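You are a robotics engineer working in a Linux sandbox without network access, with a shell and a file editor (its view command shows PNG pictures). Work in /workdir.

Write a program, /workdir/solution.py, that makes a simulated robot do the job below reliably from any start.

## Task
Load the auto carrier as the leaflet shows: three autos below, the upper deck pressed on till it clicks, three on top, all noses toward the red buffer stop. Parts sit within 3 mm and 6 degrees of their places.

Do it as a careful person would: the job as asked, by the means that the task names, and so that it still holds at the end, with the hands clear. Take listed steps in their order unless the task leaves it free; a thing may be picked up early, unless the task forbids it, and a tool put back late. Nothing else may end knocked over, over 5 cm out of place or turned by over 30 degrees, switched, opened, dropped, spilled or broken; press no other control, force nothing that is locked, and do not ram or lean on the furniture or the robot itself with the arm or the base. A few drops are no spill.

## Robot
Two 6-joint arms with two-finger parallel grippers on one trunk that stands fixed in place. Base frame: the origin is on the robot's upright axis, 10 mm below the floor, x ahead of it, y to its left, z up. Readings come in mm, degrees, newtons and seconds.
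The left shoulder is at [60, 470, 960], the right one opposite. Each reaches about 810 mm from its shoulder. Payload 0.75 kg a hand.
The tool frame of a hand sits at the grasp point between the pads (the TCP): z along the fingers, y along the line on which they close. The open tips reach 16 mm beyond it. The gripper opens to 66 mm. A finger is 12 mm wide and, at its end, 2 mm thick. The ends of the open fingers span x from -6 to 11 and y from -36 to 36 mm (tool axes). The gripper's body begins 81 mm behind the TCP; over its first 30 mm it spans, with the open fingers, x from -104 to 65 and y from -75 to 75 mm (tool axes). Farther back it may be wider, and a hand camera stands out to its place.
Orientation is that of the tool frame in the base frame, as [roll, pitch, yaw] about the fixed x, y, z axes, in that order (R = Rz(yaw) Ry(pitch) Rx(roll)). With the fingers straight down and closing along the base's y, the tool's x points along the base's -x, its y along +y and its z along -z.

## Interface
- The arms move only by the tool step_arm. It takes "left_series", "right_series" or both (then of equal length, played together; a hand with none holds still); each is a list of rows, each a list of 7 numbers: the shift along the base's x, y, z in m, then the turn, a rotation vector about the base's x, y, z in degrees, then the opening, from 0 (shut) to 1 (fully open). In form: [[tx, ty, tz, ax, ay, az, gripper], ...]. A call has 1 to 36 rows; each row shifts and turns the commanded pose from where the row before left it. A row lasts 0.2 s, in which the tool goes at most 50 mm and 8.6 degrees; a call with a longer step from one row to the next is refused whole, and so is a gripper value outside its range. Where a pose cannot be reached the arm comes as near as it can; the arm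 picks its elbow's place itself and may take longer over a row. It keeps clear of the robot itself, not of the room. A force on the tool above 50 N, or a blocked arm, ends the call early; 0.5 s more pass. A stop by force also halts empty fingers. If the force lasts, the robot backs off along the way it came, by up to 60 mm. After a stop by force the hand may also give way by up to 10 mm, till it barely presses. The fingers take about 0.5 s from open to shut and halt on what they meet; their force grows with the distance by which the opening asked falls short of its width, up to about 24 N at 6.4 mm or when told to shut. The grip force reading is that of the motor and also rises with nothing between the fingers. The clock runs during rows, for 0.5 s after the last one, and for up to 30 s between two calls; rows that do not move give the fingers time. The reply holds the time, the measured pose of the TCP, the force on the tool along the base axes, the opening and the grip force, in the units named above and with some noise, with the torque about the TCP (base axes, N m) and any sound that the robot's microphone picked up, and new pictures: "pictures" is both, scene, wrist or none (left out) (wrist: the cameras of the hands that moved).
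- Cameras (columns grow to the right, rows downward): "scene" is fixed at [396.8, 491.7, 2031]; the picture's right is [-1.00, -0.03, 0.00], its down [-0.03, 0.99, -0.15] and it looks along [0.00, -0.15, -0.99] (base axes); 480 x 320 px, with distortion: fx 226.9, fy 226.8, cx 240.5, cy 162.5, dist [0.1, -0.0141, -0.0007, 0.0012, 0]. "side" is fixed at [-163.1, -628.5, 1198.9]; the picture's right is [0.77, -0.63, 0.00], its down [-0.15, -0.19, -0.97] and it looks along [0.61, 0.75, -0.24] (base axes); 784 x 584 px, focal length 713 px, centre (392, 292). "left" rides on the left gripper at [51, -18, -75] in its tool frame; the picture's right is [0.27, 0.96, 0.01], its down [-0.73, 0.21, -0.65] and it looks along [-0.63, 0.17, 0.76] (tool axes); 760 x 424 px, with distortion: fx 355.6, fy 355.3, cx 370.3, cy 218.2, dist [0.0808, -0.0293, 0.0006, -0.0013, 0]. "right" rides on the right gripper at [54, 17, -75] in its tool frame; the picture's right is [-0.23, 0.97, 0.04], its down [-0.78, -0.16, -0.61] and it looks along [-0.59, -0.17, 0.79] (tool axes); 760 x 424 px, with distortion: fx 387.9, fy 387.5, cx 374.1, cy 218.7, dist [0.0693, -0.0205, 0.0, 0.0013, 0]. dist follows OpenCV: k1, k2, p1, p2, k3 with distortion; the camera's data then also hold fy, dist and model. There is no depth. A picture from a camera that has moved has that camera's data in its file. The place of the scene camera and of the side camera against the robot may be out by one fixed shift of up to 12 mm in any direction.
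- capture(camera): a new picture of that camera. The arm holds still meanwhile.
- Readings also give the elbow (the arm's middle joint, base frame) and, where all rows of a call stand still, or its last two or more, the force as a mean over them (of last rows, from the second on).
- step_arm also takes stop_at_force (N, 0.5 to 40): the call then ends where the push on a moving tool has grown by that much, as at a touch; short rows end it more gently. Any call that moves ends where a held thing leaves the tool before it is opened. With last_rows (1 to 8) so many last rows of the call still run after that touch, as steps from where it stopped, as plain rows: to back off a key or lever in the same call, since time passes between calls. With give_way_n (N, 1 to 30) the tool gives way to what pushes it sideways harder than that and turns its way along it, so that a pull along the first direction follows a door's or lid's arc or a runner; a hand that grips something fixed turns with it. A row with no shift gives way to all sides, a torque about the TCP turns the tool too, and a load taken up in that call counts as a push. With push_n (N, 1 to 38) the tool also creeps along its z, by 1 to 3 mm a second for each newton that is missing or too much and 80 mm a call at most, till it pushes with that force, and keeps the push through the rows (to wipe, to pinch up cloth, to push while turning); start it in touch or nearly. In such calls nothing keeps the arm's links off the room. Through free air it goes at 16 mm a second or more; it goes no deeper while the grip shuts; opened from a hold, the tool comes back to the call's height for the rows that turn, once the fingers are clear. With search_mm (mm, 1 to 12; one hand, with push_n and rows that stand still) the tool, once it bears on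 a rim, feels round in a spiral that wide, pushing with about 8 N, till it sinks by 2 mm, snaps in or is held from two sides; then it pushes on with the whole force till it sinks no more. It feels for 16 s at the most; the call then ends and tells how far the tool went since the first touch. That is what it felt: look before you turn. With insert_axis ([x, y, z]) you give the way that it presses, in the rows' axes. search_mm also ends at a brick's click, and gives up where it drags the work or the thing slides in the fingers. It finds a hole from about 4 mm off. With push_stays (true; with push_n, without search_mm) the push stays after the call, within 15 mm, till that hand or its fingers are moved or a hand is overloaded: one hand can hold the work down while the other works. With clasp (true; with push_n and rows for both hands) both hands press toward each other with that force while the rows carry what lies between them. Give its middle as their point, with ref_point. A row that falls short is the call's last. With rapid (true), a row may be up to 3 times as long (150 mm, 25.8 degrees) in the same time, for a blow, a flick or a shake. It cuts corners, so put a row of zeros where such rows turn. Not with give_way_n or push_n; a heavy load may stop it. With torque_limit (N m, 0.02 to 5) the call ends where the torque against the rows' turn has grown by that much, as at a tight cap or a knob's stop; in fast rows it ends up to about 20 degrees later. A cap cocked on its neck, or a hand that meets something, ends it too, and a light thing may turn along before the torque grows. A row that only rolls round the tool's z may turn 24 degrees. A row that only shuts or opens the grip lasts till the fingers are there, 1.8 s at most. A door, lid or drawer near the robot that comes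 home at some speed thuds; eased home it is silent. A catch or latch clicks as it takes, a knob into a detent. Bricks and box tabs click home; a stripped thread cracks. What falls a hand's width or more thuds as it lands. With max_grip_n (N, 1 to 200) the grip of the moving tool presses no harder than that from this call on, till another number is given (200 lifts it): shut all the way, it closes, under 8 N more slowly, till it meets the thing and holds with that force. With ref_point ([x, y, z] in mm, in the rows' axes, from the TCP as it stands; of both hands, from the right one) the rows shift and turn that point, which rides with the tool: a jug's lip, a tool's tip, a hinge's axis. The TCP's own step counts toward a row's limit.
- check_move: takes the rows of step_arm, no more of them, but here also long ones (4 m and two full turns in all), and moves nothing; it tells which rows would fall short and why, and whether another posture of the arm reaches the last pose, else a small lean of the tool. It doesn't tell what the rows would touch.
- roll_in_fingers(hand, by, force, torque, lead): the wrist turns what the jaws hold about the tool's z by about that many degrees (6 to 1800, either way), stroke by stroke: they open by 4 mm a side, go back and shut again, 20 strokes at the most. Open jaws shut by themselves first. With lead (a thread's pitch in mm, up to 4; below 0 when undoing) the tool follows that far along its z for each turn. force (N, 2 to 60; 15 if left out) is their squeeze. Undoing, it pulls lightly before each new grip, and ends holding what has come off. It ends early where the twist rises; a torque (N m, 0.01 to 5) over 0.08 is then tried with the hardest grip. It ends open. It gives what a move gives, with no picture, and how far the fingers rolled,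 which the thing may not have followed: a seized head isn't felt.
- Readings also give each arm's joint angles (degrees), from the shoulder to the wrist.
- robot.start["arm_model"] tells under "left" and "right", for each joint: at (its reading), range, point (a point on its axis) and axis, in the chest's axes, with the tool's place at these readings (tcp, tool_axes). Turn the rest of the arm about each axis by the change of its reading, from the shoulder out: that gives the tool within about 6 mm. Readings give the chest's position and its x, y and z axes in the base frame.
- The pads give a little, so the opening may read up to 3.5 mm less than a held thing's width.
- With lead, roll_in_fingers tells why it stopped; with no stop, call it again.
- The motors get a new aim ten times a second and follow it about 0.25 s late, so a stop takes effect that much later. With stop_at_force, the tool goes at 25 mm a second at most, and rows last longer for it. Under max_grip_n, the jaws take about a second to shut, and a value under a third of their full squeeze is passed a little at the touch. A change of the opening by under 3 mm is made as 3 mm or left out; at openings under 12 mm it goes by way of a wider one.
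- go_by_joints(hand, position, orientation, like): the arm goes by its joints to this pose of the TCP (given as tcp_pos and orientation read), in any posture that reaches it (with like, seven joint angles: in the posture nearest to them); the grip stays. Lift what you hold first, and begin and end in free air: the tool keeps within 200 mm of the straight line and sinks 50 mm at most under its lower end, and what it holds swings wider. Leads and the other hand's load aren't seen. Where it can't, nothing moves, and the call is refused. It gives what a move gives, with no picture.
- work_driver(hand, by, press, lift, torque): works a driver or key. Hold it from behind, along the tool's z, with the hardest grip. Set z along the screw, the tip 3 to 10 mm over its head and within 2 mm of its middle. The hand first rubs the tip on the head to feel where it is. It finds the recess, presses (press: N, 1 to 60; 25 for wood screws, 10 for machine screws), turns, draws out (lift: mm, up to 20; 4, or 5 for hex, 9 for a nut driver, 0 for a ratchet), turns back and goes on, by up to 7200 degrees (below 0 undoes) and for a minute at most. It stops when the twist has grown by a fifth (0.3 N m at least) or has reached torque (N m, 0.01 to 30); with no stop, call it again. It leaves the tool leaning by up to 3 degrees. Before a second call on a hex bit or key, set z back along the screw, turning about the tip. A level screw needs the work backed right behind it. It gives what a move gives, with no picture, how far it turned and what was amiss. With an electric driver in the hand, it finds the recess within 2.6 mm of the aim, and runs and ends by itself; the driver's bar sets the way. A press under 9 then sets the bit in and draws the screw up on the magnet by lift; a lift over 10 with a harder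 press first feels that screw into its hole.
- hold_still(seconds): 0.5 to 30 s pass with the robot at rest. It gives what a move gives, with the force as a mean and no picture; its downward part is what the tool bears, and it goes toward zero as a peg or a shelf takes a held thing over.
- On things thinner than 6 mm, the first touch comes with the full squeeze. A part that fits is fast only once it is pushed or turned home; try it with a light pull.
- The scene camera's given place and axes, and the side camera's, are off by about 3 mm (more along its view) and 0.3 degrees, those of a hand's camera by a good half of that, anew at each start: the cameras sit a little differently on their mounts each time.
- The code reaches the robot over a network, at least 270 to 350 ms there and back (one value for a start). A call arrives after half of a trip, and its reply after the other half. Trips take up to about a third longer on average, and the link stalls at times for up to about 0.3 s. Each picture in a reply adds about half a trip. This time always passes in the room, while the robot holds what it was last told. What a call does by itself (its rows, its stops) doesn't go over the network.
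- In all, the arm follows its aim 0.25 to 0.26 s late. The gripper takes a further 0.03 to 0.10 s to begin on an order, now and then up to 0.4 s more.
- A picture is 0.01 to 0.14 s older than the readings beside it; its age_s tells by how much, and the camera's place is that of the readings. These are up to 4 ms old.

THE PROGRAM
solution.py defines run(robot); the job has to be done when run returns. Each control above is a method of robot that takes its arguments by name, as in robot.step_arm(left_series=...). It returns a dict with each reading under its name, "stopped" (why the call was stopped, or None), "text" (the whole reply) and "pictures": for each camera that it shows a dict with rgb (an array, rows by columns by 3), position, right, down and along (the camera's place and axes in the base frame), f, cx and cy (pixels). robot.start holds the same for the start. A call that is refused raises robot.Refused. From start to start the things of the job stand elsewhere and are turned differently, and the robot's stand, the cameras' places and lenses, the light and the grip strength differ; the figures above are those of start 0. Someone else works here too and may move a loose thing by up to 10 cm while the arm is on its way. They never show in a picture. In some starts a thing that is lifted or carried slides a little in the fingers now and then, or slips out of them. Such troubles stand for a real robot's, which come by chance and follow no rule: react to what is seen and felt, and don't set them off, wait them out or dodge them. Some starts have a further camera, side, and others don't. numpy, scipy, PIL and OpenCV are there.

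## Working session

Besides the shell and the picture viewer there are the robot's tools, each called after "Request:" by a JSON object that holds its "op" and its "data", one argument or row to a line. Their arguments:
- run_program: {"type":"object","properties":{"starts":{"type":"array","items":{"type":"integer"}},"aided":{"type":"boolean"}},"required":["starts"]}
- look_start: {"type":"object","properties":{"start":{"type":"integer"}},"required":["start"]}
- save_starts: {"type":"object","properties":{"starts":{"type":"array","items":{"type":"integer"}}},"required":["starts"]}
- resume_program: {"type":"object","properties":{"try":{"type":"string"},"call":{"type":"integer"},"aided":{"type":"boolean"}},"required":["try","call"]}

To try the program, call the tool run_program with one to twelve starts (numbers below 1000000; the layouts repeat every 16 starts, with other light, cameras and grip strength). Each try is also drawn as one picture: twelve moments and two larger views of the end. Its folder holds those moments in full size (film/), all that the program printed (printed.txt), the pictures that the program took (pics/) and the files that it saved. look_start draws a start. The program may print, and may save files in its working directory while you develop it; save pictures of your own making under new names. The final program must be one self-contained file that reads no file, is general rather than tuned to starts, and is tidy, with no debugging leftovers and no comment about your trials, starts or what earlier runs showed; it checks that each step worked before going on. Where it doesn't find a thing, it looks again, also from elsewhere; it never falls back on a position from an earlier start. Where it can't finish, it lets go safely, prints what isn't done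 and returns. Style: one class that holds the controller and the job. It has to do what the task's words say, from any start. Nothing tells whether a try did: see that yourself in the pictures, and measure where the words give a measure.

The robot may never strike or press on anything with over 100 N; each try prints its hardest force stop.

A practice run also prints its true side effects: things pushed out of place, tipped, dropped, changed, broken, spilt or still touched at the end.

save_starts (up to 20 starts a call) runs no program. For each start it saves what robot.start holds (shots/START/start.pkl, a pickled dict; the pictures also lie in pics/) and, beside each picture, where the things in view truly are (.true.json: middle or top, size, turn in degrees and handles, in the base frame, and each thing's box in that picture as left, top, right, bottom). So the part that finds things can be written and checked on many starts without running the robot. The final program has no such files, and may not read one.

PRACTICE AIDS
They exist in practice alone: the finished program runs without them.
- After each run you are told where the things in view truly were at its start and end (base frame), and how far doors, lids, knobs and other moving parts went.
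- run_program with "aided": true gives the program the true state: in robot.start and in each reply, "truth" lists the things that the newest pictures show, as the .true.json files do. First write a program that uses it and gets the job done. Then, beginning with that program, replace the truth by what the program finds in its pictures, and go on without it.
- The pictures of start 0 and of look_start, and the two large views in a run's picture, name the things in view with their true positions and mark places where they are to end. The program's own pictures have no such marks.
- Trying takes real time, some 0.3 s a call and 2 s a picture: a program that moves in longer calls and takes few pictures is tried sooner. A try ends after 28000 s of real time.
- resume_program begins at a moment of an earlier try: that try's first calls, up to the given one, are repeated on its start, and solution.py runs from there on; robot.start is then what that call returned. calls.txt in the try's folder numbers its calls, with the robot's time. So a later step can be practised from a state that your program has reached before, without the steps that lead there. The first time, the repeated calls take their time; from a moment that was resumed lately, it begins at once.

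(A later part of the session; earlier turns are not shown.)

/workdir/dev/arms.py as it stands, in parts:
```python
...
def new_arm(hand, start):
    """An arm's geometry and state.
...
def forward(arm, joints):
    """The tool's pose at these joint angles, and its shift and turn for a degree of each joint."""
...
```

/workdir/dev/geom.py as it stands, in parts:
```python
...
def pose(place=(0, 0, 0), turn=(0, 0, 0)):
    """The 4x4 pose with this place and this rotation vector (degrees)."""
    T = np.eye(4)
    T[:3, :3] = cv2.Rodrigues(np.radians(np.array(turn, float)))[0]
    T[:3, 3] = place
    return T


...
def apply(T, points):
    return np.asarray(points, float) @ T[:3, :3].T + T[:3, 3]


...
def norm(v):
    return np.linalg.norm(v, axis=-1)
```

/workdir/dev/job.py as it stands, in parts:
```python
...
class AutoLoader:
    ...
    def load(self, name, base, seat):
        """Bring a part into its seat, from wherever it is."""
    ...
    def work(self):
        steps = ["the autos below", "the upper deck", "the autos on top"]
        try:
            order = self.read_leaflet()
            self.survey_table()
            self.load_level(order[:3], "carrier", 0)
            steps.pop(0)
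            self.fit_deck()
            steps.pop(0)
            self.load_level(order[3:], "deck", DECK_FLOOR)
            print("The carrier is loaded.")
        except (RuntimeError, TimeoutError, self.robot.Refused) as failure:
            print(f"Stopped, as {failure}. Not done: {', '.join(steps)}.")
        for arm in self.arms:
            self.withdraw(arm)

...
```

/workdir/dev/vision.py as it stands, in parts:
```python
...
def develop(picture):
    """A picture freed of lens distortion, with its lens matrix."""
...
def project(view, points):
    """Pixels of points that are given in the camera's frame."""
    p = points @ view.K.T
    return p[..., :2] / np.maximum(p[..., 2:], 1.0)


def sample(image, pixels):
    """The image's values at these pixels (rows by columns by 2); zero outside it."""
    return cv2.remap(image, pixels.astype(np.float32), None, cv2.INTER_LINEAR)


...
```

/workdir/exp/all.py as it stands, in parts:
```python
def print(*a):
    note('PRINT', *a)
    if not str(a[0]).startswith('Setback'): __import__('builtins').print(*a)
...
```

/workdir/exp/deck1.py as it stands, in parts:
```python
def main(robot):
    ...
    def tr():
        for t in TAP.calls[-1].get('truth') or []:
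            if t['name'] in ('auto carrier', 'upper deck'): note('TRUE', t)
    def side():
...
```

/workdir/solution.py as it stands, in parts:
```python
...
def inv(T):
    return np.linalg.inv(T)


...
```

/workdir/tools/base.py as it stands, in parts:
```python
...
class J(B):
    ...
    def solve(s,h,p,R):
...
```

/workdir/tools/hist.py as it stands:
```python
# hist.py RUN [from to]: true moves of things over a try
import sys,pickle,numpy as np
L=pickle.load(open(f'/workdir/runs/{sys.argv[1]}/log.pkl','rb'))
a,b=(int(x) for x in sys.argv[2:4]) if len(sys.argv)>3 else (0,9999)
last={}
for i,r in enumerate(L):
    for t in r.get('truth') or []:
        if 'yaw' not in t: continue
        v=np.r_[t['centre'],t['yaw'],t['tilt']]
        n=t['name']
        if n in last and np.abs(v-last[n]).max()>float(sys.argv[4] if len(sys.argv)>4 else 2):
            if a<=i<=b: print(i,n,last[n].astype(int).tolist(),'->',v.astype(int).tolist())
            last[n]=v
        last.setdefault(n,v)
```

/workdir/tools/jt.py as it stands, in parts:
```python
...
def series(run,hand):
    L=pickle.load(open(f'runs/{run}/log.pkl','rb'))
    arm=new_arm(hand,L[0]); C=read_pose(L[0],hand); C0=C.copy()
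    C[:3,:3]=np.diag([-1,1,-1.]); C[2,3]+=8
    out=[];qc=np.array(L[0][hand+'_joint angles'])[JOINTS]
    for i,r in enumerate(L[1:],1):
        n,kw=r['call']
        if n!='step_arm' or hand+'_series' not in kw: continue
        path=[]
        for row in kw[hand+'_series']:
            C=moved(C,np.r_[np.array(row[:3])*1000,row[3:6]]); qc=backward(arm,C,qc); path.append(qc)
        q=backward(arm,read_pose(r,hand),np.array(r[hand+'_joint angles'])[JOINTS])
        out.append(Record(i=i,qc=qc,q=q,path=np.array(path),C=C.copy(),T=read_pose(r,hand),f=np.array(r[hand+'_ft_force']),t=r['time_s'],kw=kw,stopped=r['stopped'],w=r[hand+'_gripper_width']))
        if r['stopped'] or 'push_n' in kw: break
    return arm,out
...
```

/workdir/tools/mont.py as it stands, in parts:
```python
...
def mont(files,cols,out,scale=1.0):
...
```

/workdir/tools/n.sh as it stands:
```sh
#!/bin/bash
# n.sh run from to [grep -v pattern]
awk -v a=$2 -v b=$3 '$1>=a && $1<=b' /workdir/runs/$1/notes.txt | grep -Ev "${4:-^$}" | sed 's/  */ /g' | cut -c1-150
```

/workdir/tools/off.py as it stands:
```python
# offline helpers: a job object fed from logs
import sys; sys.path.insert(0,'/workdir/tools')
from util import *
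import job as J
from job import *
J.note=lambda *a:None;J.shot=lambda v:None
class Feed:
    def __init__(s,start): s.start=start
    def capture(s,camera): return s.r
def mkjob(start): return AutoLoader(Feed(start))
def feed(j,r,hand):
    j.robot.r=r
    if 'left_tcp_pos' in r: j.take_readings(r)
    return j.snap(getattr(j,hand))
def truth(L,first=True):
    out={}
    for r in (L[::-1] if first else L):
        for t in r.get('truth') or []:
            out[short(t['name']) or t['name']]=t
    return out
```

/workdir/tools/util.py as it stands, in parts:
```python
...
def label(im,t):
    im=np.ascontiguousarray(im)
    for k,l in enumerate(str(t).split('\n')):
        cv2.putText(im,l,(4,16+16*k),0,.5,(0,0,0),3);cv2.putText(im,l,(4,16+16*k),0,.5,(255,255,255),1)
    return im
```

View /workdir/view/a.png

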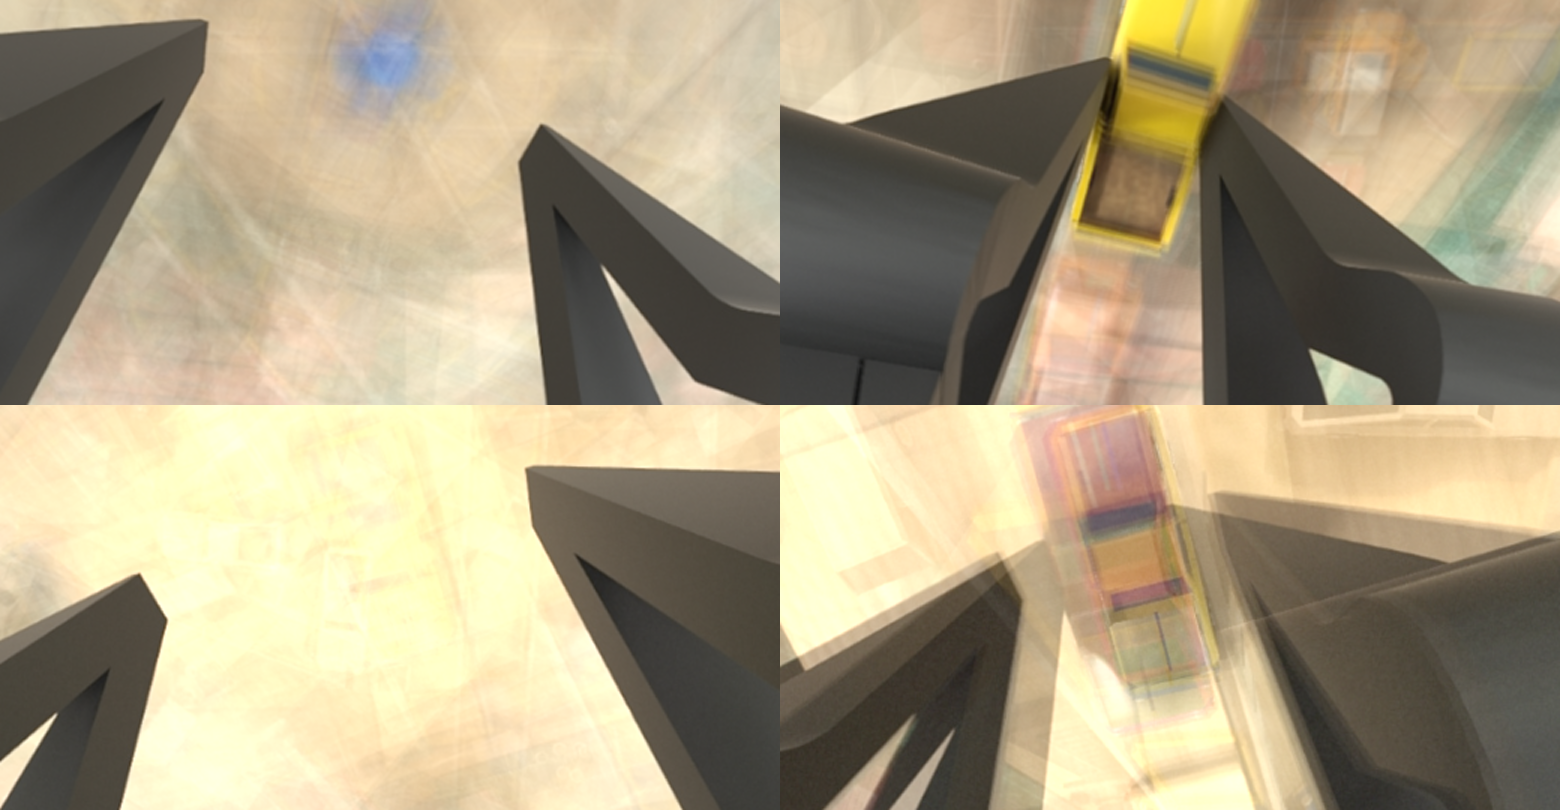

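```bash
cd /workdir && export OMP_NUM_THREADS=1 OPENBLAS_NUM_THREADS=1 && cat > tools/fing2.py <<'E'
import sys; sys.path.insert(0,'/workdir/tools')
from off import *
def corners(g,w,side):
    c,a,y0,t,zt,b,yb,b3,y3,c2=g
    return np.array([(cc+s*x,side*(w/2+y),z) for cc,x,y,z in ((c,a,y0,zt),(c,a,y0+t,zt),(c2,b,yb,zt-25),(c2,b3,y3,zt-25)) for s in(1,-1)])
g0=np.array([3,5.3,0,1.5,16.3,13,.5,12,9,3.]);NG=len(g0)
def hull(px):
    idx=cv2.convexHull(px.astype(np.float32),returnPoints=False)[:,0]
    return [(a,b) for a,b in zip(idx,np.roll(idx,-1)) if min(a,b)<4 and norm(px[a]-px[b])>12]
def segs(px,E,n=14):
    t=np.linspace(.1,.85,n)[:,None];P=[];N=[]
    for i,j in E:
        a,b=px[i],px[j];d=(b-a)/norm(b-a);P.append(a+t*(b-a));N.append(np.tile([d[1],-d[0]],(n,1)))
    return np.array(P),np.array(N)
def pix(o,g,m,side): return project(o,apply(inv(o.mount@pose(m[:3],m[3:])),corners(g,o.w,side)))
def extract(o,g_,m,R):
    g=o.g;out=[]
    for side in(1,-1):
        px=pix(o,g_,m,side);E=hull(px);P,N=segs(px,E)
        p,n=P.reshape(-1,2),N.reshape(-1,2)
        sh=np.array(list(product(range(-R,R+1),repeat=2)),float)
        sc=np.clip(np.log(sample(g,p+sh[:,None]+2*n)+8)-np.log(sample(g,p+sh[:,None]-2*n)+8),-.3,.3).mean(1)
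        s=sh[sc.argmax()];st=np.arange(-3,3.1,.25)
        ln=(p+s)[:,None]+st[:,None]*n[:,None]
        d=np.maximum(sample(g,ln+.7*n[:,None])-sample(g,ln-.7*n[:,None]),0)**4
        of=(d@st)/(d.sum(1)+1e-9)
        out.append(((p+s+of[:,None]*n).reshape(len(E),-1,2),E,sc.max()))
    o.e=out
def res(o,g,m):
    r=[]
    for side,(Q,E,_) in zip((1,-1),o.e):
        P,N=segs(pix(o,g,m,side),E);r.append(((Q-P)*N).sum(-1).ravel())
    return np.r_[np.concatenate(r)/.6,m/[1.5,1.5,2,.18,.18,.18]]
if __name__=='__main__':
  O=[]
  for s in range(32):
    st=pickle.load(open(f'shots/{s}/start.pkl','rb'))
    for h in('left','right'):
        v=develop(st['pictures'][h]);a=new_arm(h,st)
        O.append(Record(K=v.K,mount=a.mount,w=65.9,n=(s,h),g=cv2.GaussianBlur(v.rgb.max(2),(0,0),.7)))
  g=g0.copy();M=np.zeros((len(O),6))
  for it in range(12):
    H=np.zeros((NG,NG));b=np.zeros(NG);keep=[]
    for o,m in zip(O,M):
        if it%4==0: extract(o,g,m,20 if it<8 else 0)
        x=np.r_[g,m];f=lambda x:res(o,x[:NG],x[NG:]);r=f(x);Jm=np.array([(f(x+1e-3*e)-r)/1e-3 for e in np.eye(NG+6)]).T
        w=1/(1+r**2*(it%4>0));w[-6:]=1
        A=Jm.T@(Jm*w[:,None]);c=-Jm.T@(r*w);Ai=inv(A[NG:,NG:]);H+=A[:NG,:NG]-A[:NG,NG:]@Ai@A[NG:,:NG];b+=c[:NG]-A[:NG,NG:]@Ai@c[NG:];keep.append((Ai,A[NG:,:NG],c[NG:]))
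    H+=np.eye(NG)*.3;dg=np.linalg.solve(H,b-.3*(g-g0));g+=dg
    for m,(Ai,B,c) in zip(M,keep): m+=Ai@(c-B@dg)
  print(g,np.sqrt(np.diag(inv(H))));print(M.mean(0),M.std(0));print(np.median([np.median(np.abs(res(o,g,m)[:-6]))*.6 for o,m in zip(O,M)]))
  for h in('left','right'): print(h,np.mean([m for o,m in zip(O,M) if o.n[1]==h],0))
  print(np.sqrt(np.diag(keep[0][0])),np.abs(M).max(0))
  pickle.dump({o.n:m for o,m in zip(O,M)},open('tools/mounts.pkl','wb'))
  for s in (0,1,3,6): print(s,M[2*s],M[2*s+1])
E
python3 tools/fing2.py; for r in 012_start0 012_start1 012_start3 010_start6; do grep survey runs/$r/notes.txt | sed -n '4p;$p' | sed 's/  */ /g'; done
```

```text
[ 3.02  5.    0.05  1.73 16.15 12.76  2.37 10.88 12.85  2.12] [0.5  0.05 0.33 0.09 0.9  1.08 0.33 1.06 0.39 1.1 ]
[ 0.27  0.1   0.14  0.   -0.    0.01] [1.05 1.02 2.57 0.05 0.05 0.13]
0.08426994578142386
left [ 0.74  0.2  -1.44  0.    0.02 -0.05]
right [-0.2  -0.    1.72  0.   -0.02  0.07]
[0.3  0.23 0.1  0.14 0.15 0.05] [3.73 2.98 6.61 0.14 0.19 0.32]
0 [-0.6   0.77 -1.43  0.    0.01 -0.07] [-0.25  0.   -0.72 -0.03  0.01 -0.09]
1 [ 1.4   0.47 -1.34  0.01 -0.01  0.03] [-0.21  0.78  3.57 -0.03 -0.01 -0.07]
3 [ 2.61  1.5  -1.91 -0.04  0.07  0.14] [-0.91  0.74  3.23 -0.05 -0.04 -0.02]
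6 [ 0.86  0.54  0.15 -0.    0.   -0.11] [-0.24  1.02  1.59  0.02  0.02 -0.01]
14 survey [-1.45 0.43 -0.56 4.18 1.26 1.27] [ 0.07 -0.48 0.16 -0.02 -0.01 -0.02] 1.07 813.02
26 survey [ 0.54 -0.01 -0.33 -1.56 0.48 -0.18] [ 0.55 -0.44 -0.45 -0. -0.04 -0.04] 1.07 811.75
15 survey [-0.58 0.11 0.4 1.68 -0.28 0.78] [ 0.28 -0.67 -0.55 0.04 0.03 0.01] 0.94 803.35
27 survey [-0.89 0.03 0.16 2.63 1.28 0.5 ] [-0.41 0.8 1.21 -0.07 -0.01 0.01] 0.94 805.30
15 survey [-0.14 -0.33 0.84 0.4 0.83 0.68] [ 0.85 0.56 0.14 -0.11 0.04 -0.01] 1.00 792.62
27 survey [-0. 0.78 -0.75 -0.03 -1.1 -1.01] [-0.5 1.02 1.19 -0.03 0. 0. ] 1.00 790.86
16 survey [ 0.42 0.36 -0.58 -1.22 -0.07 -0.35] [ 0.11 0.1 -0.11 -0.02 0. 0. ] 0.95 803.62
26 survey [-0.64 0.44 -0.59 1.87 1.61 -1.57] [-0.32 0.82 0.28 -0.03 -0. -0.01] 0.95 799.61
```

```bash
cd /workdir && export OMP_NUM_THREADS=1 OPENBLAS_NUM_THREADS=1
cat > tools/jt2.py <<'E'
import sys; sys.path.insert(0,'/workdir/tools')
from jt import *
D={}
for s in (32,34,35,36,39,42):
    for h in('left','right'): D[s,h]=series(f'016_start{s}',h)
pickle.dump(D,open('/tmp/series.pkl','wb'))
import matplotlib; matplotlib.use('Agg'); import matplotlib.pyplot as plt
fig,ax=plt.subplots(5,2,figsize=(17,11))
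for c,key in enumerate([(35,'left'),(34,'left')]):
    arm,S=D[key]
    lag=np.array([s.qc-s.q for s in S]);dq=np.diff([s.q for s in S],axis=0,prepend=[S[0].q])
    for j in range(5):
        ax[j,c].plot(lag[:,j],'-',c='0.8');ax[j,c].scatter(range(len(S)),lag[:,j],c=np.where(dq[:,j]>.1,'r',np.where(dq[:,j]<-.1,'b','0.6')),s=np.where(np.abs(dq[:,j])>5,30,8),zorder=3)
        t=ax[j,c].twinx();t.plot([s.q[j] for s in S],'g',lw=.5)
plt.tight_layout();plt.savefig('view/a.png',dpi=90)
E
rm -f view/a.png; python3 tools/jt2.py
```

```text
Traceback (most recent call last):
  File "/workdir/tools/jt2.py", line 7, in <module>
    import matplotlib; matplotlib.use('Agg'); import matplotlib.pyplot as plt
    ^^^^^^^^^^^^^^^^^
ModuleNotFoundError: No module named 'matplotlib'
```

View /workdir/view/a.png

```text
The path /workdir/view/a.png does not exist. Please provide a valid path.
```

```bash
cd /workdir && export OMP_NUM_THREADS=1 OPENBLAS_NUM_THREADS=1 && cat > tools/jt3.py <<'E'
import sys; sys.path.insert(0,'/workdir/tools')
from jt import *
D=pickle.load(open('/tmp/series.pkl','rb'))
ims=[]
for j in range(5):
  for key in [(35,'left'),(36,'left')]:
    arm,S=D[key];S=S[:130]
    lag=np.array([s.qc-s.q for s in S])[:,j];dq=np.diff([s.q for s in S],axis=0,prepend=[S[0].q])[:,j]
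    im=np.full((200,790,3),255,np.uint8);m=np.median(lag);k=65 if j in(1,2) else 100
    for v in(-1,0,1): cv2.line(im,(0,100+k*v),(790,100+k*v),(220,220,220))
    P=np.c_[np.arange(len(S))*6+4,100-k*(lag-m)].astype(int);cv2.polylines(im,[P],False,(190,190,190))
    q=np.array([s.q[j] for s in S]);cv2.polylines(im,[np.c_[P[:,0],100-2*(q-q.mean())].astype(int)],False,(0,200,0))
    for p,d in zip(P,dq): cv2.circle(im,tuple(map(int,p)),4 if abs(d)>5 else 2,(0,0,255) if d>.1 else (255,0,0) if d<-.1 else (150,150,150),-1)
    ims.append(label(im,f'{key} j{j+1}'))
mont(ims,2,'view/a.png')
E
sed -i '/matplotlib/,$d' tools/jt2.py; python3 tools/jt3.py
```

```text
(no output)
```

View /workdir/view/a.png

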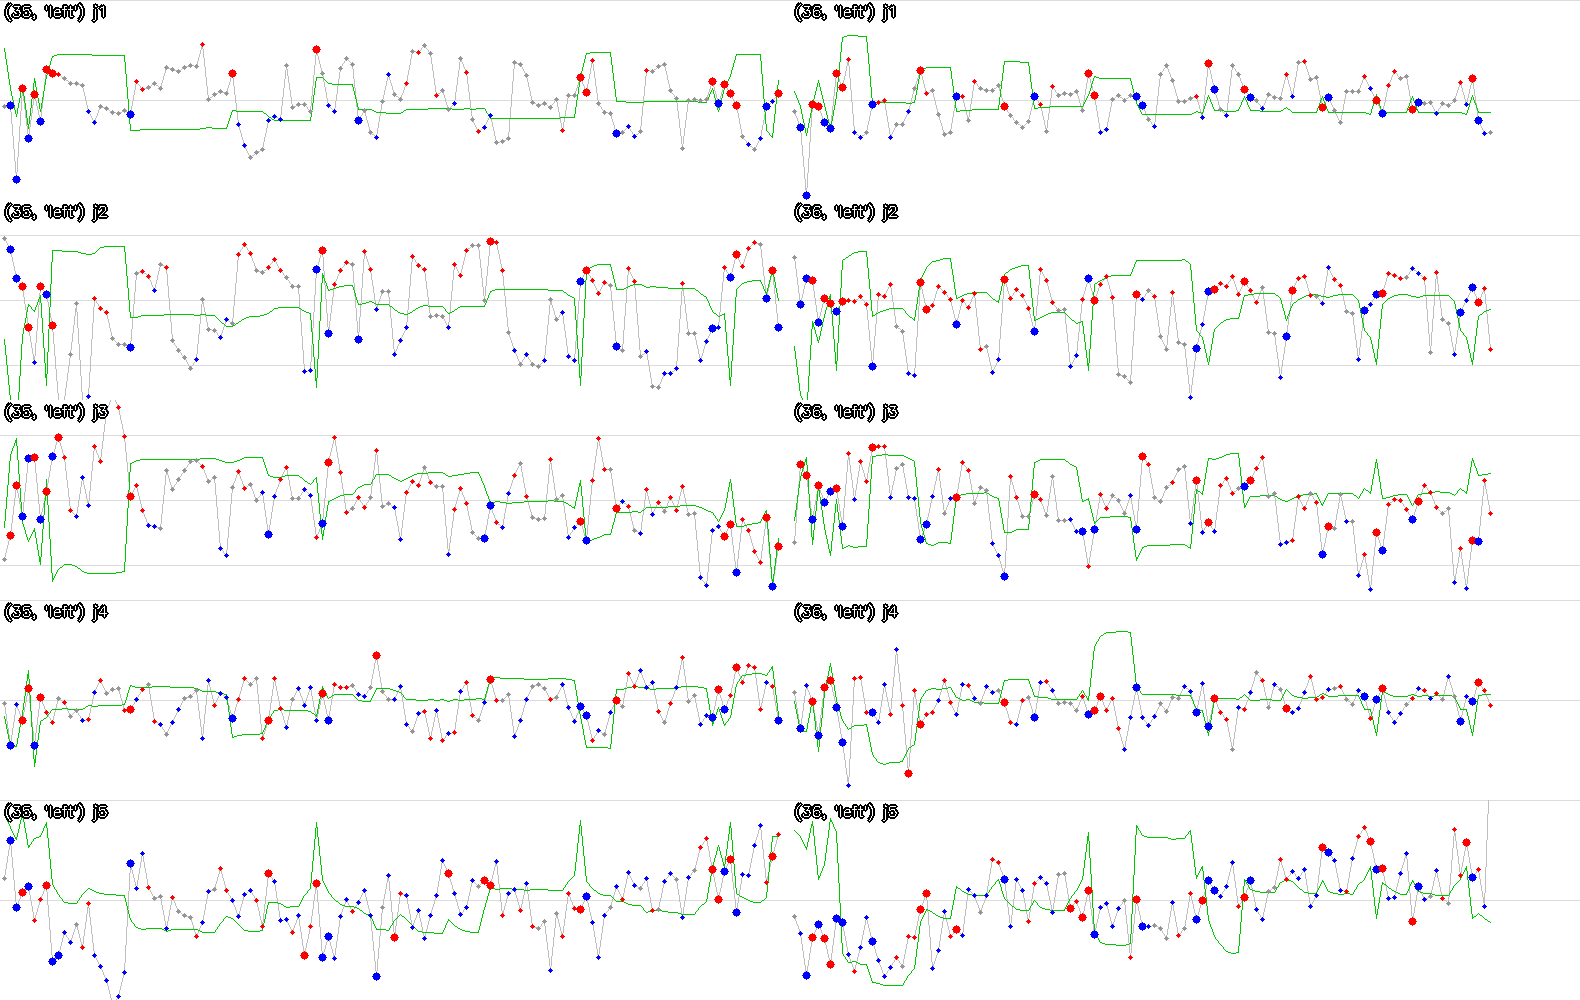

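```bash
cd /workdir && export OMP_NUM_THREADS=1 OPENBLAS_NUM_THREADS=1 && sed -i "s/,t=r\['time_s'\]/,m=np.array(r[hand+'_wrist_torque']),t=r['time_s']/" tools/jt.py && python3 tools/jt2.py && cat > tools/jt4.py <<'E'
import sys; sys.path.insert(0,'/workdir/tools')
from jt import *
D=pickle.load(open('/tmp/series.pkl','rb'))
for key,(arm,S) in D.items():
    if len(S)<40: continue
    A=[];y=[];Js=[];taus=[]
    for s in S:
        T,Jm=forward(arm,s.q);b=inv(Jm);tau=np.degrees(Jm[:3]).T@s.f/1000+Jm[3:].T@s.m
        A.append(np.c_[b[:,:3],b[:,3:]@T[:3,:3],np.eye(6),np.diag(tau)]);y.append(s.qc-s.q);Js.append(Jm);taus.append(tau)
    A=np.array(A);y=np.array(y);Js=np.array(Js);taus=np.array(taus)
    x=np.linalg.lstsq(np.r_[A.reshape(-1,18),.01*np.eye(18)],np.r_[y.ravel(),np.zeros(18)],rcond=None)[0]
    r=y-A@x;c=np.einsum('nij,nj->ni',Js,r)
    dq=np.diff([s.q for s in S],axis=0,prepend=[S[0].q])
    print(key,len(S),'e',x[:6],'b',x[6:12],'1/k',x[12:]);print('   res',r.std(0),'cart',c.std(0),'ac',(c[1:]*c[:-1]).mean(0)/c.var(0))
    print('   tau+',np.array([np.median(taus[dq[:,j]>.15,j]) for j in range(6)]),'tau-',np.array([np.median(taus[dq[:,j]<-.15,j]) for j in range(6)]),'sd+',np.array([np.std(taus[(dq[:,j]>.15)&(dq[:,j]<4),j]) for j in range(6)]))
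E
python3 tools/jt4.py | sed 's/  */ /g'
```

```text
(32, 'right') 47 e [ 3.18 -2.35 -1.2 0.16 -0.07 -13.61] b [ 0.39 -1.36 0.64 0.17 -0.45 14.61] 1/k [ 0.05 -0.13 0.09 -0.76 -0.21 0.81]
 res [0.27 0.31 0.66 0.16 0.37 0.29] cart [2.1 1.28 2.12 0.29 0.36 0.31] ac [-0.17 0.07 0.05 -0.17 -0.31 -0.16]
 tau+ [ 0.31 0.91 -2.31 -0.2 2.74 -0.09] tau- [ 0.21 -0.39 2.31 0.09 -1.03 0.09] sd+ [nan 0. 0. 0. nan nan]
(34, 'left') 105 e [ 0.28 1.21 -0.51 0.08 -0.11 -1.22] b [ 0.11 -1. -0.34 -0. -0.09 -0.87] 1/k [-0.09 -0.15 -0.14 0.08 -0.01 -2.54]
 res [0.18 0.48 0.41 0.19 0.29 0.21] cart [1.64 1.49 4.93 0.38 0.43 0.27] ac [0.39 0.42 0.33 0.35 0.35 0.24]
 tau+ [-0.44 -1.01 -1.83 0.05 0.27 -0.07] tau- [ 0.03 0.39 1.83 -0.11 -0.4 0.07] sd+ [0.71 1.95 0.73 0.28 1.63 0.05]
(34, 'right') 118 e [ 0.04 -1.11 2.38 -0.19 0.09 -0.35] b [ 0.06 -0.83 -0.48 0.01 -0.19 1.13] 1/k [-0.05 -0.22 -0.1 0.1 -0.05 -2.7 ]
 res [0.19 0.57 0.56 0.2 0.34 0.42] cart [1.56 1.87 5.43 0.47 0.45 0.46] ac [0.62 0.54 0.34 0.33 0.19 0.82]
 tau+ [-0.18 -0.84 -1.16 0.12 0.08 -0.11] tau- [ 0.19 0.72 2.07 -0.07 -0.08 0.11] sd+ [0.6 1.07 1.2 0.19 1.56 0.04]
(35, 'left') 164 e [ 2.77 2.16 6.82 -0.15 0.05 -11.47] b [ 0.47 -0.93 0.46 0.12 -1.22 -11.07] 1/k [-0.2 -0.28 -0.04 -0.07 -0.08 -2.08]
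 res [0.23 0.55 0.73 0.25 0.58 0.37] cart [1.75 1.91 5.31 0.33 0.48 0.3 ] ac [0.51 0.56 0.48 0.5 0.45 0.4 ]
 tau+ [-0.27 -0.65 -1.52 0.02 -0.09 -0.09] tau- [ 0.39 0.42 1.44 -0.06 -0.28 0.07] sd+ [0.5 0.9 1.48 0.22 1.44 0.04]
(35, 'right') 53 e [-0. -1.14 0.88 0.05 0.06 0.95] b [-0.07 -1.1 -0.42 0.03 -0.04 -0.73] 1/k [-0.09 -0.19 -0.08 0.11 -0.03 -2.14]
 res [0.17 0.48 0.42 0.25 0.27 0.28] cart [1.42 1.76 5.47 0.38 0.43 0.22] ac [ 0.29 0.5 0.34 0.2 -0.01 0.3 ]
 tau+ [ 0.15 -0.88 -1.53 0.07 0.64 -0.04] tau- [ 0.34 0.26 2.38 -0.04 -0.36 0.04] sd+ [0.07 1.45 1.05 0.17 1.45 0.02]
(36, 'left') 117 e [-0.77 -0.08 3.04 0.03 0.11 -7.79] b [ 0.08 -0.79 -0.56 -0.02 0.1 -7.56] 1/k [-0.26 -0.23 -0.13 0.06 -0.02 -2.79]
 res [0.19 0.38 0.38 0.18 0.32 0.24] cart [1.55 1.3 3.37 0.27 0.37 0.19] ac [0.43 0.48 0.42 0.37 0.32 0.05]
 tau+ [-0.06 -0.9 -1.1 0.05 0.4 -0.08] tau- [0.31 0.76 1.86 0. 0.03 0.09] sd+ [0.3 0.84 1.06 0.15 1.14 0.06]
(39, 'left') 107 e [-2.93 1.61 1.1 -0.14 -0.05 -8.56] b [-0.04 -0.77 -0.76 -0.01 0.17 -8.16] 1/k [-0.26 -0.19 -0.13 0. -0.06 -3.08]
 res [0.18 0.53 0.63 0.18 0.32 0.32] cart [2.18 1.64 4. 0.37 0.42 0.27] ac [0.76 0.62 0.26 0.31 0.23 0.49]
 tau+ [-0.1 -1.23 -1.46 -0.03 0.43 -0.11] tau- [ 0.17 0.48 1.7 0.04 -0.21 0.07] sd+ [0.23 1.03 1.06 0.17 1.35 0.04]
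(42, 'left') 86 e [-0.93 -2.09 -0.27 -0.14 0.16 0.02] b [-0.17 -0.91 -0.4 -0.02 -0.19 0.17] 1/k [-0.16 -0.16 -0.15 0.03 0.02 -2.15]
 res [0.25 0.51 0.43 0.22 0.35 0.28] cart [1.57 1.37 4.65 0.42 0.36 0.2 ] ac [0.7 0.23 0.23 0.33 0.34 0.44]
 tau+ [-0.03 -1.29 -1.52 -0.02 0.06 -0.07] tau- [ 0.22 0.12 1.41 -0.19 -0.26 0.07] sd+ [0.2 1.25 1.34 0.24 1.16 0.04]
(42, 'right') 79 e [-1.52 1.63 2.45 0.27 -0.35 2.61] b [-0.03 -0.82 -0.47 -0.03 -0.15 -2.75] 1/k [-0.16 -0.25 -0.06 0.14 -0.07 -2.27]
 res [0.63 0.53 0.42 0.18 0.23 0.29] cart [3.88 4.68 4.91 0.37 0.44 0.44] ac [-0.08 0.11 0.19 0.14 0.12 0.07]
 tau+ [ 0.01 -0.34 -1.15 0.12 0.87 -0.08] tau- [ 0.23 -0.05 2.94 -0.07 -0.09 0.07] sd+ [0. 1.21 1.29 0.22 1.41 0.04]
numpy/_core/_methods.py:222: RuntimeWarning: Degrees of freedom <= 0 for slice
  ret = _var(a, axis=axis, dtype=dtype, out=out, ddof=ddof,
numpy/_core/_methods.py:180: RuntimeWarning: invalid value encountered in divide
  arrmean = um.true_divide(arrmean, div, out=arrmean,
numpy/_core/_methods.py:214: RuntimeWarning: invalid value encountered in scalar divide
  ret = ret.dtype.type(ret / rcount)
```

```bash
cd /workdir && export OMP_NUM_THREADS=1 OPENBLAS_NUM_THREADS=1 && cat > tools/jt5.py <<'E'
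import sys; sys.path.insert(0,'/workdir/tools')
from jt import *
D=pickle.load(open('/tmp/series.pkl','rb'))
for (st,h),(arm,S) in D.items():
    # contact moves: the drive just before a relax (2 equal rows), or followed by a 'miss' note without picture
    txt=open(f'runs/016_start{st}/notes.txt').read().splitlines()
    drv={int(l.split()[0]) for l in txt if ' drive ' in l};mis={int(l.split()[0]) for l in txt if ' miss ' in l}
    for k,s in enumerate(S):
        s.T,s.J=forward(arm,s.q);s.B=inv(s.J);s.Tc,Jc=forward(arm,s.qc);s.Bc=inv(Jc)
        s.drive=s.i in drv
        s.free=s.drive and s.i not in mis and not any(x.i==s.i+d and x.i not in drv and len(x.path)==2 for d,x in enumerate(S[k+1:k+3],1))
        w=apply(s.T,(0,0,-200))-arm.points[1];s.r=(norm(w[:2])-400)/150
def run(p,show=False):
    E=[]
    for key,(arm,S) in D.items():
        x=np.r_[0,0,0,0,0,0, 0,p['b2'],p['b3'],0,p['b5'],0, p['d1'],p['d2'],p['d3'],p['d4'],p['d5'],p['d6']]
        P=np.diag(np.square([p['se']]*2+[p['sez']]+[p['sE']]*3+[.1,p['sb2'],p['sb3'],.2,.3,.2]+list(p['sd']*x[12:])))
        for a,s in zip(S,S[1:]):
            load=np.array([1,1+p['kd2']*s.r,1+p['kd3']*s.r,1,1,1]);extra=np.array([0,p['kb2']*s.r,p['kb3']*s.r,0,0,0])
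            H0=np.c_[s.Bc[:,:3],s.Bc[:,3:]@s.Tc[:3,:3],np.eye(6)]
            off=H0@x[:12]+extra;d=x[12:]*load;q=a.q
            for c in s.path: q=np.clip(q,c+off-d,c+off+d)
            if not s.free or s.stopped: continue
            e=s.J@(s.q-q);trav=np.abs(s.q-a.q)[1:5].max();E.append((len(s.path),norm(e[:2]),abs(e[2]),norm(e[3:])))
            P[6:12,6:12]+=np.diag(np.square([p['q1'],p['q2'],p['q3'],p['q4'],p['q5'],.05]))*min(trav/30+p['q0'],2)
            P[:6,:6]+=np.diag(np.square([p['qe']]*3+[p['qE']]*3))*(len(s.path)-1)**p['qn']
            lag=(s.qc+off-s.q)/d;pred=(s.qc+off-q)/d
            if p['mode']==0:
                sense=np.where(len(s.path)>4,pred*(np.abs(pred)>.99),np.clip((s.q-a.q)/.1,-1,1));sure=np.abs(sense)
            else:
                went=s.q-a.q;mv=np.clip(np.abs(went)/p['mv'],0,1)
                if len(s.path)>4: sense=pred;sure=(np.abs(pred)>.99)*1.+p['ls']*(np.abs(pred)<=.99)
                else: sense=mv*np.sign(went)+(1-mv)*np.clip(lag,-1,1)*p['cs'];sure=np.maximum(mv,p['cu']*np.clip(np.abs(lag),0,1)**p['cp'])
            H=np.c_[H0,-np.diag(sense*load)];y=s.q-(s.qc+off-sense*d)
            R=np.diag(np.square([p['r1'],p['r2'],p['r3'],p['r4'],p['r5'],.1])+(1-np.minimum(sure,1))*d**2*p['ru'])+s.B@np.diag(np.square([p['rc']]*3+[p['rC']]*3))@s.B.T
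            if y@np.linalg.solve(H@P@H.T+R,y)>60: P[:6,:6]+=np.diag(np.square([10,10,10,2,2,2]))
            K=P@H.T@inv(H@P@H.T+R);x=x+K@y;P=P-K@H@P;x[12:]=np.maximum(x[12:],.02)
    E=np.array(E);sh=E[:,0]<=4
    if show:
        for m in(sh,~sh): print(m.sum(),'xy',np.percentile(E[m,1],(50,75,90,98)),'z',np.percentile(E[m,2],(50,75,90,98)),'rot',np.percentile(E[m,3],(50,90)))
    c=np.minimum(E[:,1],6)*2+np.minimum(E[:,2],12)+2*np.minimum(E[:,3],2)
    return c[sh].mean()+.3*c[~sh].mean()
p=dict(mode=0,b2=0,b3=0,b5=0,d1=.22,d2=.7,d3=.3,d4=.2,d5=.08,d6=.25,se=4,sez=5,sE=1,sb2=1,sb3=.7,sd=.33,kd2=0,kd3=0,kb2=0,kb3=0,q0=.02,q1=.05,q2=.25,q3=.25,q4=.1,q5=.1,qe=0,qE=0,qn=0,r1=.08,r2=.12,r3=.1,r4=.14,r5=.2,rc=0,rC=0,ru=1,mv=.1,ls=.5,cs=.8,cu=.8,cp=2)
print(run(p,True));p.update(mode=1,rc=.5,rC=.1,qe=.2,qE=.03,b2=.9,b3=.4);best=run(p,True);print(best)
add=dict(b2=.2,b3=.2,b5=.1,kd2=.1,kd3=.1,kb2=.15,kb3=.15,qn=.5)
for it in range(4):
    for k in p:
        if k=='mode': continue
        for sg in(1,-1):
            ok=False
            for _ in range(3):
                q=dict(p);q[k]=p[k]+sg*add[k] if k in add else p[k]*(1.35 if it<3 else 1.12)**sg
                c=run(q)
                if c<best-2e-3: best,p,ok=c,q,True
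                else: break
            if ok: break
    print(it,best,flush=True)
print({k:round(v,3) for k,v in p.items()});run(p,True)
E
time python3 tools/jt5.py
```

```text
332 xy [1.15 1.62 2.37 3.6 ] z [1.1  1.99 3.58 7.62] rot [0.33 0.61]
393 xy [2.01 2.87 3.78 4.99] z [2.49 4.3  6.43 8.6 ] rot [0.58 1.15]
7.478493197110151
332 xy [0.97 1.35 1.96 2.87] z [0.97 1.8  3.03 6.43] rot [0.29 0.52]
393 xy [1.71 2.58 3.32 4.66] z [2.25 3.86 5.34 7.83] rot [0.52 0.97]
6.507033912380582Traceback (most recent call last):
  File "/workdir/tools/jt5.py", line 53, in <module>
    c=run(q)
  File "/workdir/tools/jt5.py", line 26, in run
    P[:6,:6]+=np.diag(np.square([p['qe']]*3+[p['qE']]*3))*(len(s.path)-1)**p['qn']
                                                          ~~~~~~~~~~~~~~~^^~~~~~~~
ZeroDivisionError: 0.0 cannot be raised to a negative power

real	0m9.060s
user	0m8.951s
sys	0m0.038s
```

```bash
cd /workdir && export OMP_NUM_THREADS=1 OPENBLAS_NUM_THREADS=1 && sed -i "s/(len(s.path)-1)\*\*p/max(len(s.path)-1,1)**p/" tools/jt5.py && time python3 tools/jt5.py | tail -7
```

```text
0 5.135669123977583
1 4.996032903448794
2 4.920520323459525
3 4.907194391705481
{'mode': 1, 'b2': 1.1, 'b3': 0.2, 'b5': 0.2, 'd1': 0.297, 'd2': 0.7, 'd3': 0.405, 'd4': 0.148, 'd5': 0.059, 'd6': 0.378, 'se': 1.204, 'sez': 5, 'sE': 1, 'sb2': 0.091, 'sb3': 0.7, 'sd': 0.203, 'kd2': 0.3, 'kd3': -0.1, 'kb2': 0.3, 'kb3': 0, 'q0': 0.02, 'q1': 0.02, 'q2': 0.075, 'q3': 0.041, 'q4': 0.074, 'q5': 0.055, 'qe': 0.664, 'qE': 0.022, 'qn': 0, 'r1': 0.108, 'r2': 0.295, 'r3': 0.135, 'r4': 0.14, 'r5': 0.27, 'rc': 1.661, 'rC': 0.448, 'ru': 1.35, 'mv': 0.332, 'ls': 0.5, 'cs': 0.896, 'cu': 0.8, 'cp': 2}
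332 xy [0.77 1.12 1.57 2.26] z [0.66 1.33 2.14 3.62] rot [0.25 0.45]
393 xy [1.34 1.97 2.6  3.72] z [1.28 2.49 3.81 6.56] rot [0.35 0.63]
real	0m39.364s
user	0m39.014s
sys	0m0.025s
```

```bash
cd /workdir && cat > tools/rel.py <<'E'
# rel.py RUN: at each 'seated?' note, the true offset of the part from its seat
import sys,pickle,numpy as np,re
for run in sys.argv[1:]:
  L=pickle.load(open(f'/workdir/runs/{run}/log.pkl','rb'));print('==',run)
  def at(i,n):
    for r in L[i::-1]:
        for t in r.get('truth') or []:
            if t['name'].startswith(n): return t
  for l in open(f'/workdir/runs/{run}/notes.txt'):
    w=l.split()
    if len(w)>2 and w[1]=='seated?':
        i=int(w[0]);c=at(i,'auto carrier');t=at(i,'upper deck' if w[2]=='deck' else w[2]+' model');s=c['size'][0]/300
        a=np.radians(c['yaw']);d=np.subtract(t['centre'],c['centre']);x=d[0]*np.cos(a)+d[1]*np.sin(a);y=-d[0]*np.sin(a)+d[1]*np.cos(a)
        x-=72*s*round(x/72/s);z=d[2]-s*(25.5 if w[2]=='deck' else 20.7);z-=22.5*s*(z>12)
        m=[float(v) for v in re.findall(r'-?\d+\.\d*',l)]
        if max(abs(m[0])/1.6,abs(m[1])/1.2,abs(m[3])/4,abs(m[4])/(1.2 if w[2]=='deck' else 3),abs(m[5])/(.55 if w[2]=='deck' else 3))>1 or t['tilt']>1:
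            print(i,w[2],' '.join('%.1f'%v for v in m[:2]+m[3:]),'| true %.1f %.1f %.1f yaw %d tilt %d'%(x,y,z,(t['yaw']-c['yaw']+90)%180-90,t['tilt']))
E
python3 tools/rel.py 016_start34 016_start36 016_start42; tools/n.sh 016_start36 130 152 "drive right"
```

```text
== 016_start34
159 red -1.1 2.5 3.9 3.2 0.8 -2.9 | true -0.2 -0.2 2.7 yaw 0 tilt 0
300 blue -0.8 0.2 4.2 1.2 -0.1 -1.7 | true -1.2 -0.2 2.6 yaw 0 tilt 0
445 teal 0.2 -1.3 1.1 0.7 0.0 -2.7 | true -0.7 -0.9 2.6 yaw 0 tilt 0
449 blue -0.5 0.7 5.7 1.3 -0.0 -0.3 | true -0.2 -0.2 2.6 yaw 0 tilt 0
475 blue 0.1 0.0 6.1 1.0 -0.5 -1.2 | true -0.2 -0.2 2.6 yaw 0 tilt 0
500 blue 0.3 0.2 4.1 0.9 -0.2 -0.9 | true -0.3 0.8 2.6 yaw 0 tilt 0
502 blue 0.8 0.0 4.3 0.7 -0.2 -0.7 | true -0.3 0.8 2.6 yaw 0 tilt 0
== 016_start36
152 deck -0.4 -1.9 -2.4 -0.6 0.1 1.9 | true 0.0 -0.0 4.4 yaw 0 tilt 0
170 deck -2.4 -1.5 0.5 0.7 -0.2 5.1 | true -3.5 1.0 7.4 yaw 0 tilt 0
192 deck -4.9 4.8 2.8 0.6 0.4 5.3 | true -3.1 3.2 7.4 yaw 0 tilt 0
253 blue 0.1 -1.4 -7.0 0.9 -0.1 1.0 | true 0.3 -0.7 4.0 yaw 0 tilt 0
297 white 0.8 -0.3 -1.7 3.7 0.4 0.9 | true -1.0 -0.3 4.0 yaw 0 tilt 2
374 blue -0.1 0.5 5.0 -0.6 -0.2 -0.4 | true 0.3 0.5 4.0 yaw 0 tilt 0
407 blue -4.5 -0.5 0.1 2.8 -0.5 -0.1 | true -3.8 -1.0 5.0 yaw 0 tilt 4
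426 blue -0.1 0.2 5.0 -0.3 -0.5 -0.4 | true 0.3 -0.7 4.0 yaw 0 tilt 0
452 blue -0.7 1.0 5.5 0.0 -0.2 -1.1 | true -0.0 0.3 4.0 yaw 0 tilt 0
477 blue -0.6 0.6 4.7 -0.5 -0.2 -0.5 | true -0.0 0.3 4.0 yaw 1 tilt 0
== 016_start42
195 deck 0.3 1.6 0.3 -0.2 -0.1 2.3 | true 0.0 0.0 4.6 yaw 0 tilt 1
244 blue 0.8 0.3 -2.3 -4.2 -0.2 1.6 | true -0.9 -0.4 1.9 yaw 0 tilt 1
274 blue 1.0 0.8 3.0 -4.3 -0.2 2.1 | true -0.9 -0.4 1.9 yaw 0 tilt 1
133 drive left 19 [414.98 210.1 890.51] err [ 0.46 0.57 3.11 -0.02 -0.32 0.18]
134 hold 1 0.81 0.57 259 [ 0.08 -0.47 0.01 -0.97 0.19 0.19]
134 see carrier 1 0.60 0.72 65 [-0.21 0.18 0.44 0.2 0.12 -0.1 ]
135 drive left 8 [433.84 269.08 864.33] err [ 1.36 -1.78 0.42 -0.1 -0.09 0.32]
136 drive left 1 [433.84 269.08 858.33] err [-0.83 -0.58 0.93 -0.14 0.13 -0.23]
137 drive left 1 [433.84 269.08 858.33] err [-0.04 0.42 -0.07 0.2 0.02 0.28]
138 hold 1 0.80 0.64 256 [-0.02 -0.08 0.03 -0.18 0.05 0. ]
138 miss [-0.46 0.98 6.59 -0.46 0.35 6.98]
139 drive left 1 [433.83 269.09 858.32] err [ 0.07 0.51 -0.05 0.13 0.1 0.23]
140 hold 1 0.79 0.64 255 [-0.01 -0.03 0.03 -0.06 0.03 0. ]
140 miss [-0.39 1.12 6.58 -0.39 0.52 7.05]
141 drive left 1 [433.83 269.09 858.3 ] err [ 0.07 0.51 -0.04 0.08 0.15 0.23]
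142 hold 1 0.80 0.63 256 [ 0.01 0.02 -0.02 0.05 -0.03 -0. ]
142 miss [-0.38 1.14 6.6 -0.38 0.54 6.98]
143 drive left 2 [433.83 269.09 853.81] err [-0.34 1.01 -0.46 0.06 -0.08 0.13]
143 miss [-0.6 1.08 2.11 -0.6 0.62 1.92]
146 drive left 4 [433.99 270.5 885.16] err [-1.07 1.18 -4.27 0.32 0.43 -0.08]
147 drive left 13 [399.51 306.21 970.56] err [ 0.96 -0.94 1.93 -0.1 -0.12 0.23]
148 see deck 3 0.78 0.78 423 [ 0.06 -2.9 -0.92 -2.96 0.43 0.14]
148 see carrier 16 0.26 0.58 37 [ 1.65 -0.98 -4.2 -0.44 -0.05 0.02]
148 SETBACK the carrier is not where it was put
148 PRINT Setback: the carrier is not where it was put.
149 drive left 4 [ 394.5 317.74 1008.53] err [-2.25 0.38 -0.58 0.32 0.06 -0.45]
150 see carrier 15 0.24 0.59 34 new
151 drive left 13 [ 384.97 292.43 1011.31] err [-0.38 1.31 4.1 -0.73 -0.48 0.41]
152 see carrier 15 0.62 0.69 76 new
152 seated? deck [-0.4 -1.86 0. -2.44 -0.64 0.15] 1.94
152 pick left deck 0.00 roll 0.00 0 [ 0. 0. 11.21] lean 10.00 45
```

```bash
cd /workdir && python3 - <<'E'
import pickle,json,glob
for s in (32,34,35,36,39,42):
    L=pickle.load(open(f'runs/016_start{s}/log.pkl','rb'));o={}
    for r in L:
        for t in r.get('truth') or []: o[t['name']]=t
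    print(s,[(o[n]['size'],o[n]['foot_top_z'],o[n]['centre'][2]) for n in ('auto carrier','red model coupe','upper deck','blue model van')])
E
```

```text
32 [([322.0, 75.0, 42.0], [810.0, 856.0], 833.0), ([63.0, 23.0, 18.0], [810.0, 828.0], 819.0), ([245.0, 37.0, 28.0], [815.0, 844.0], 830.0), ([63.0, 23.0, 18.0], [815.0, 833.0], 824.0)]
34 [([308.0, 72.0, 41.0], [802.0, 842.0], 822.0), ([60.0, 22.0, 17.0], [838.0, 855.0], 846.0), ([234.0, 35.0, 27.0], [838.0, 865.0], 851.0), ([60.0, 22.0, 17.0], [861.0, 878.0], 869.0)]
35 [([299.0, 70.0, 39.0], [793.0, 833.0], 813.0), ([58.0, 22.0, 16.0], [828.0, 845.0], 836.0), ([228.0, 34.0, 26.0], [864.0, 892.0], 878.0), ([58.0, 22.0, 16.0], [799.0, 815.0], 807.0)]
36 [([278.0, 65.0, 37.0], [792.0, 831.0], 811.0), ([54.0, 20.0, 15.0], [826.0, 841.0], 834.0), ([211.0, 32.0, 24.0], [825.0, 851.0], 838.0), ([54.0, 20.0, 15.0], [847.0, 862.0], 855.0)]
39 [([302.0, 70.0, 40.0], [795.0, 834.0], 815.0), ([59.0, 22.0, 17.0], [830.0, 847.0], 838.0), ([230.0, 35.0, 26.0], [830.0, 856.0], 843.0), ([59.0, 22.0, 17.0], [795.0, 811.0], 803.0)]
42 [([299.0, 70.0, 39.0], [801.0, 844.0], 822.0), ([58.0, 22.0, 16.0], [836.0, 853.0], 845.0), ([227.0, 34.0, 26.0], [836.0, 865.0], 850.0), ([58.0, 22.0, 16.0], [859.0, 876.0], 867.0)]
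```

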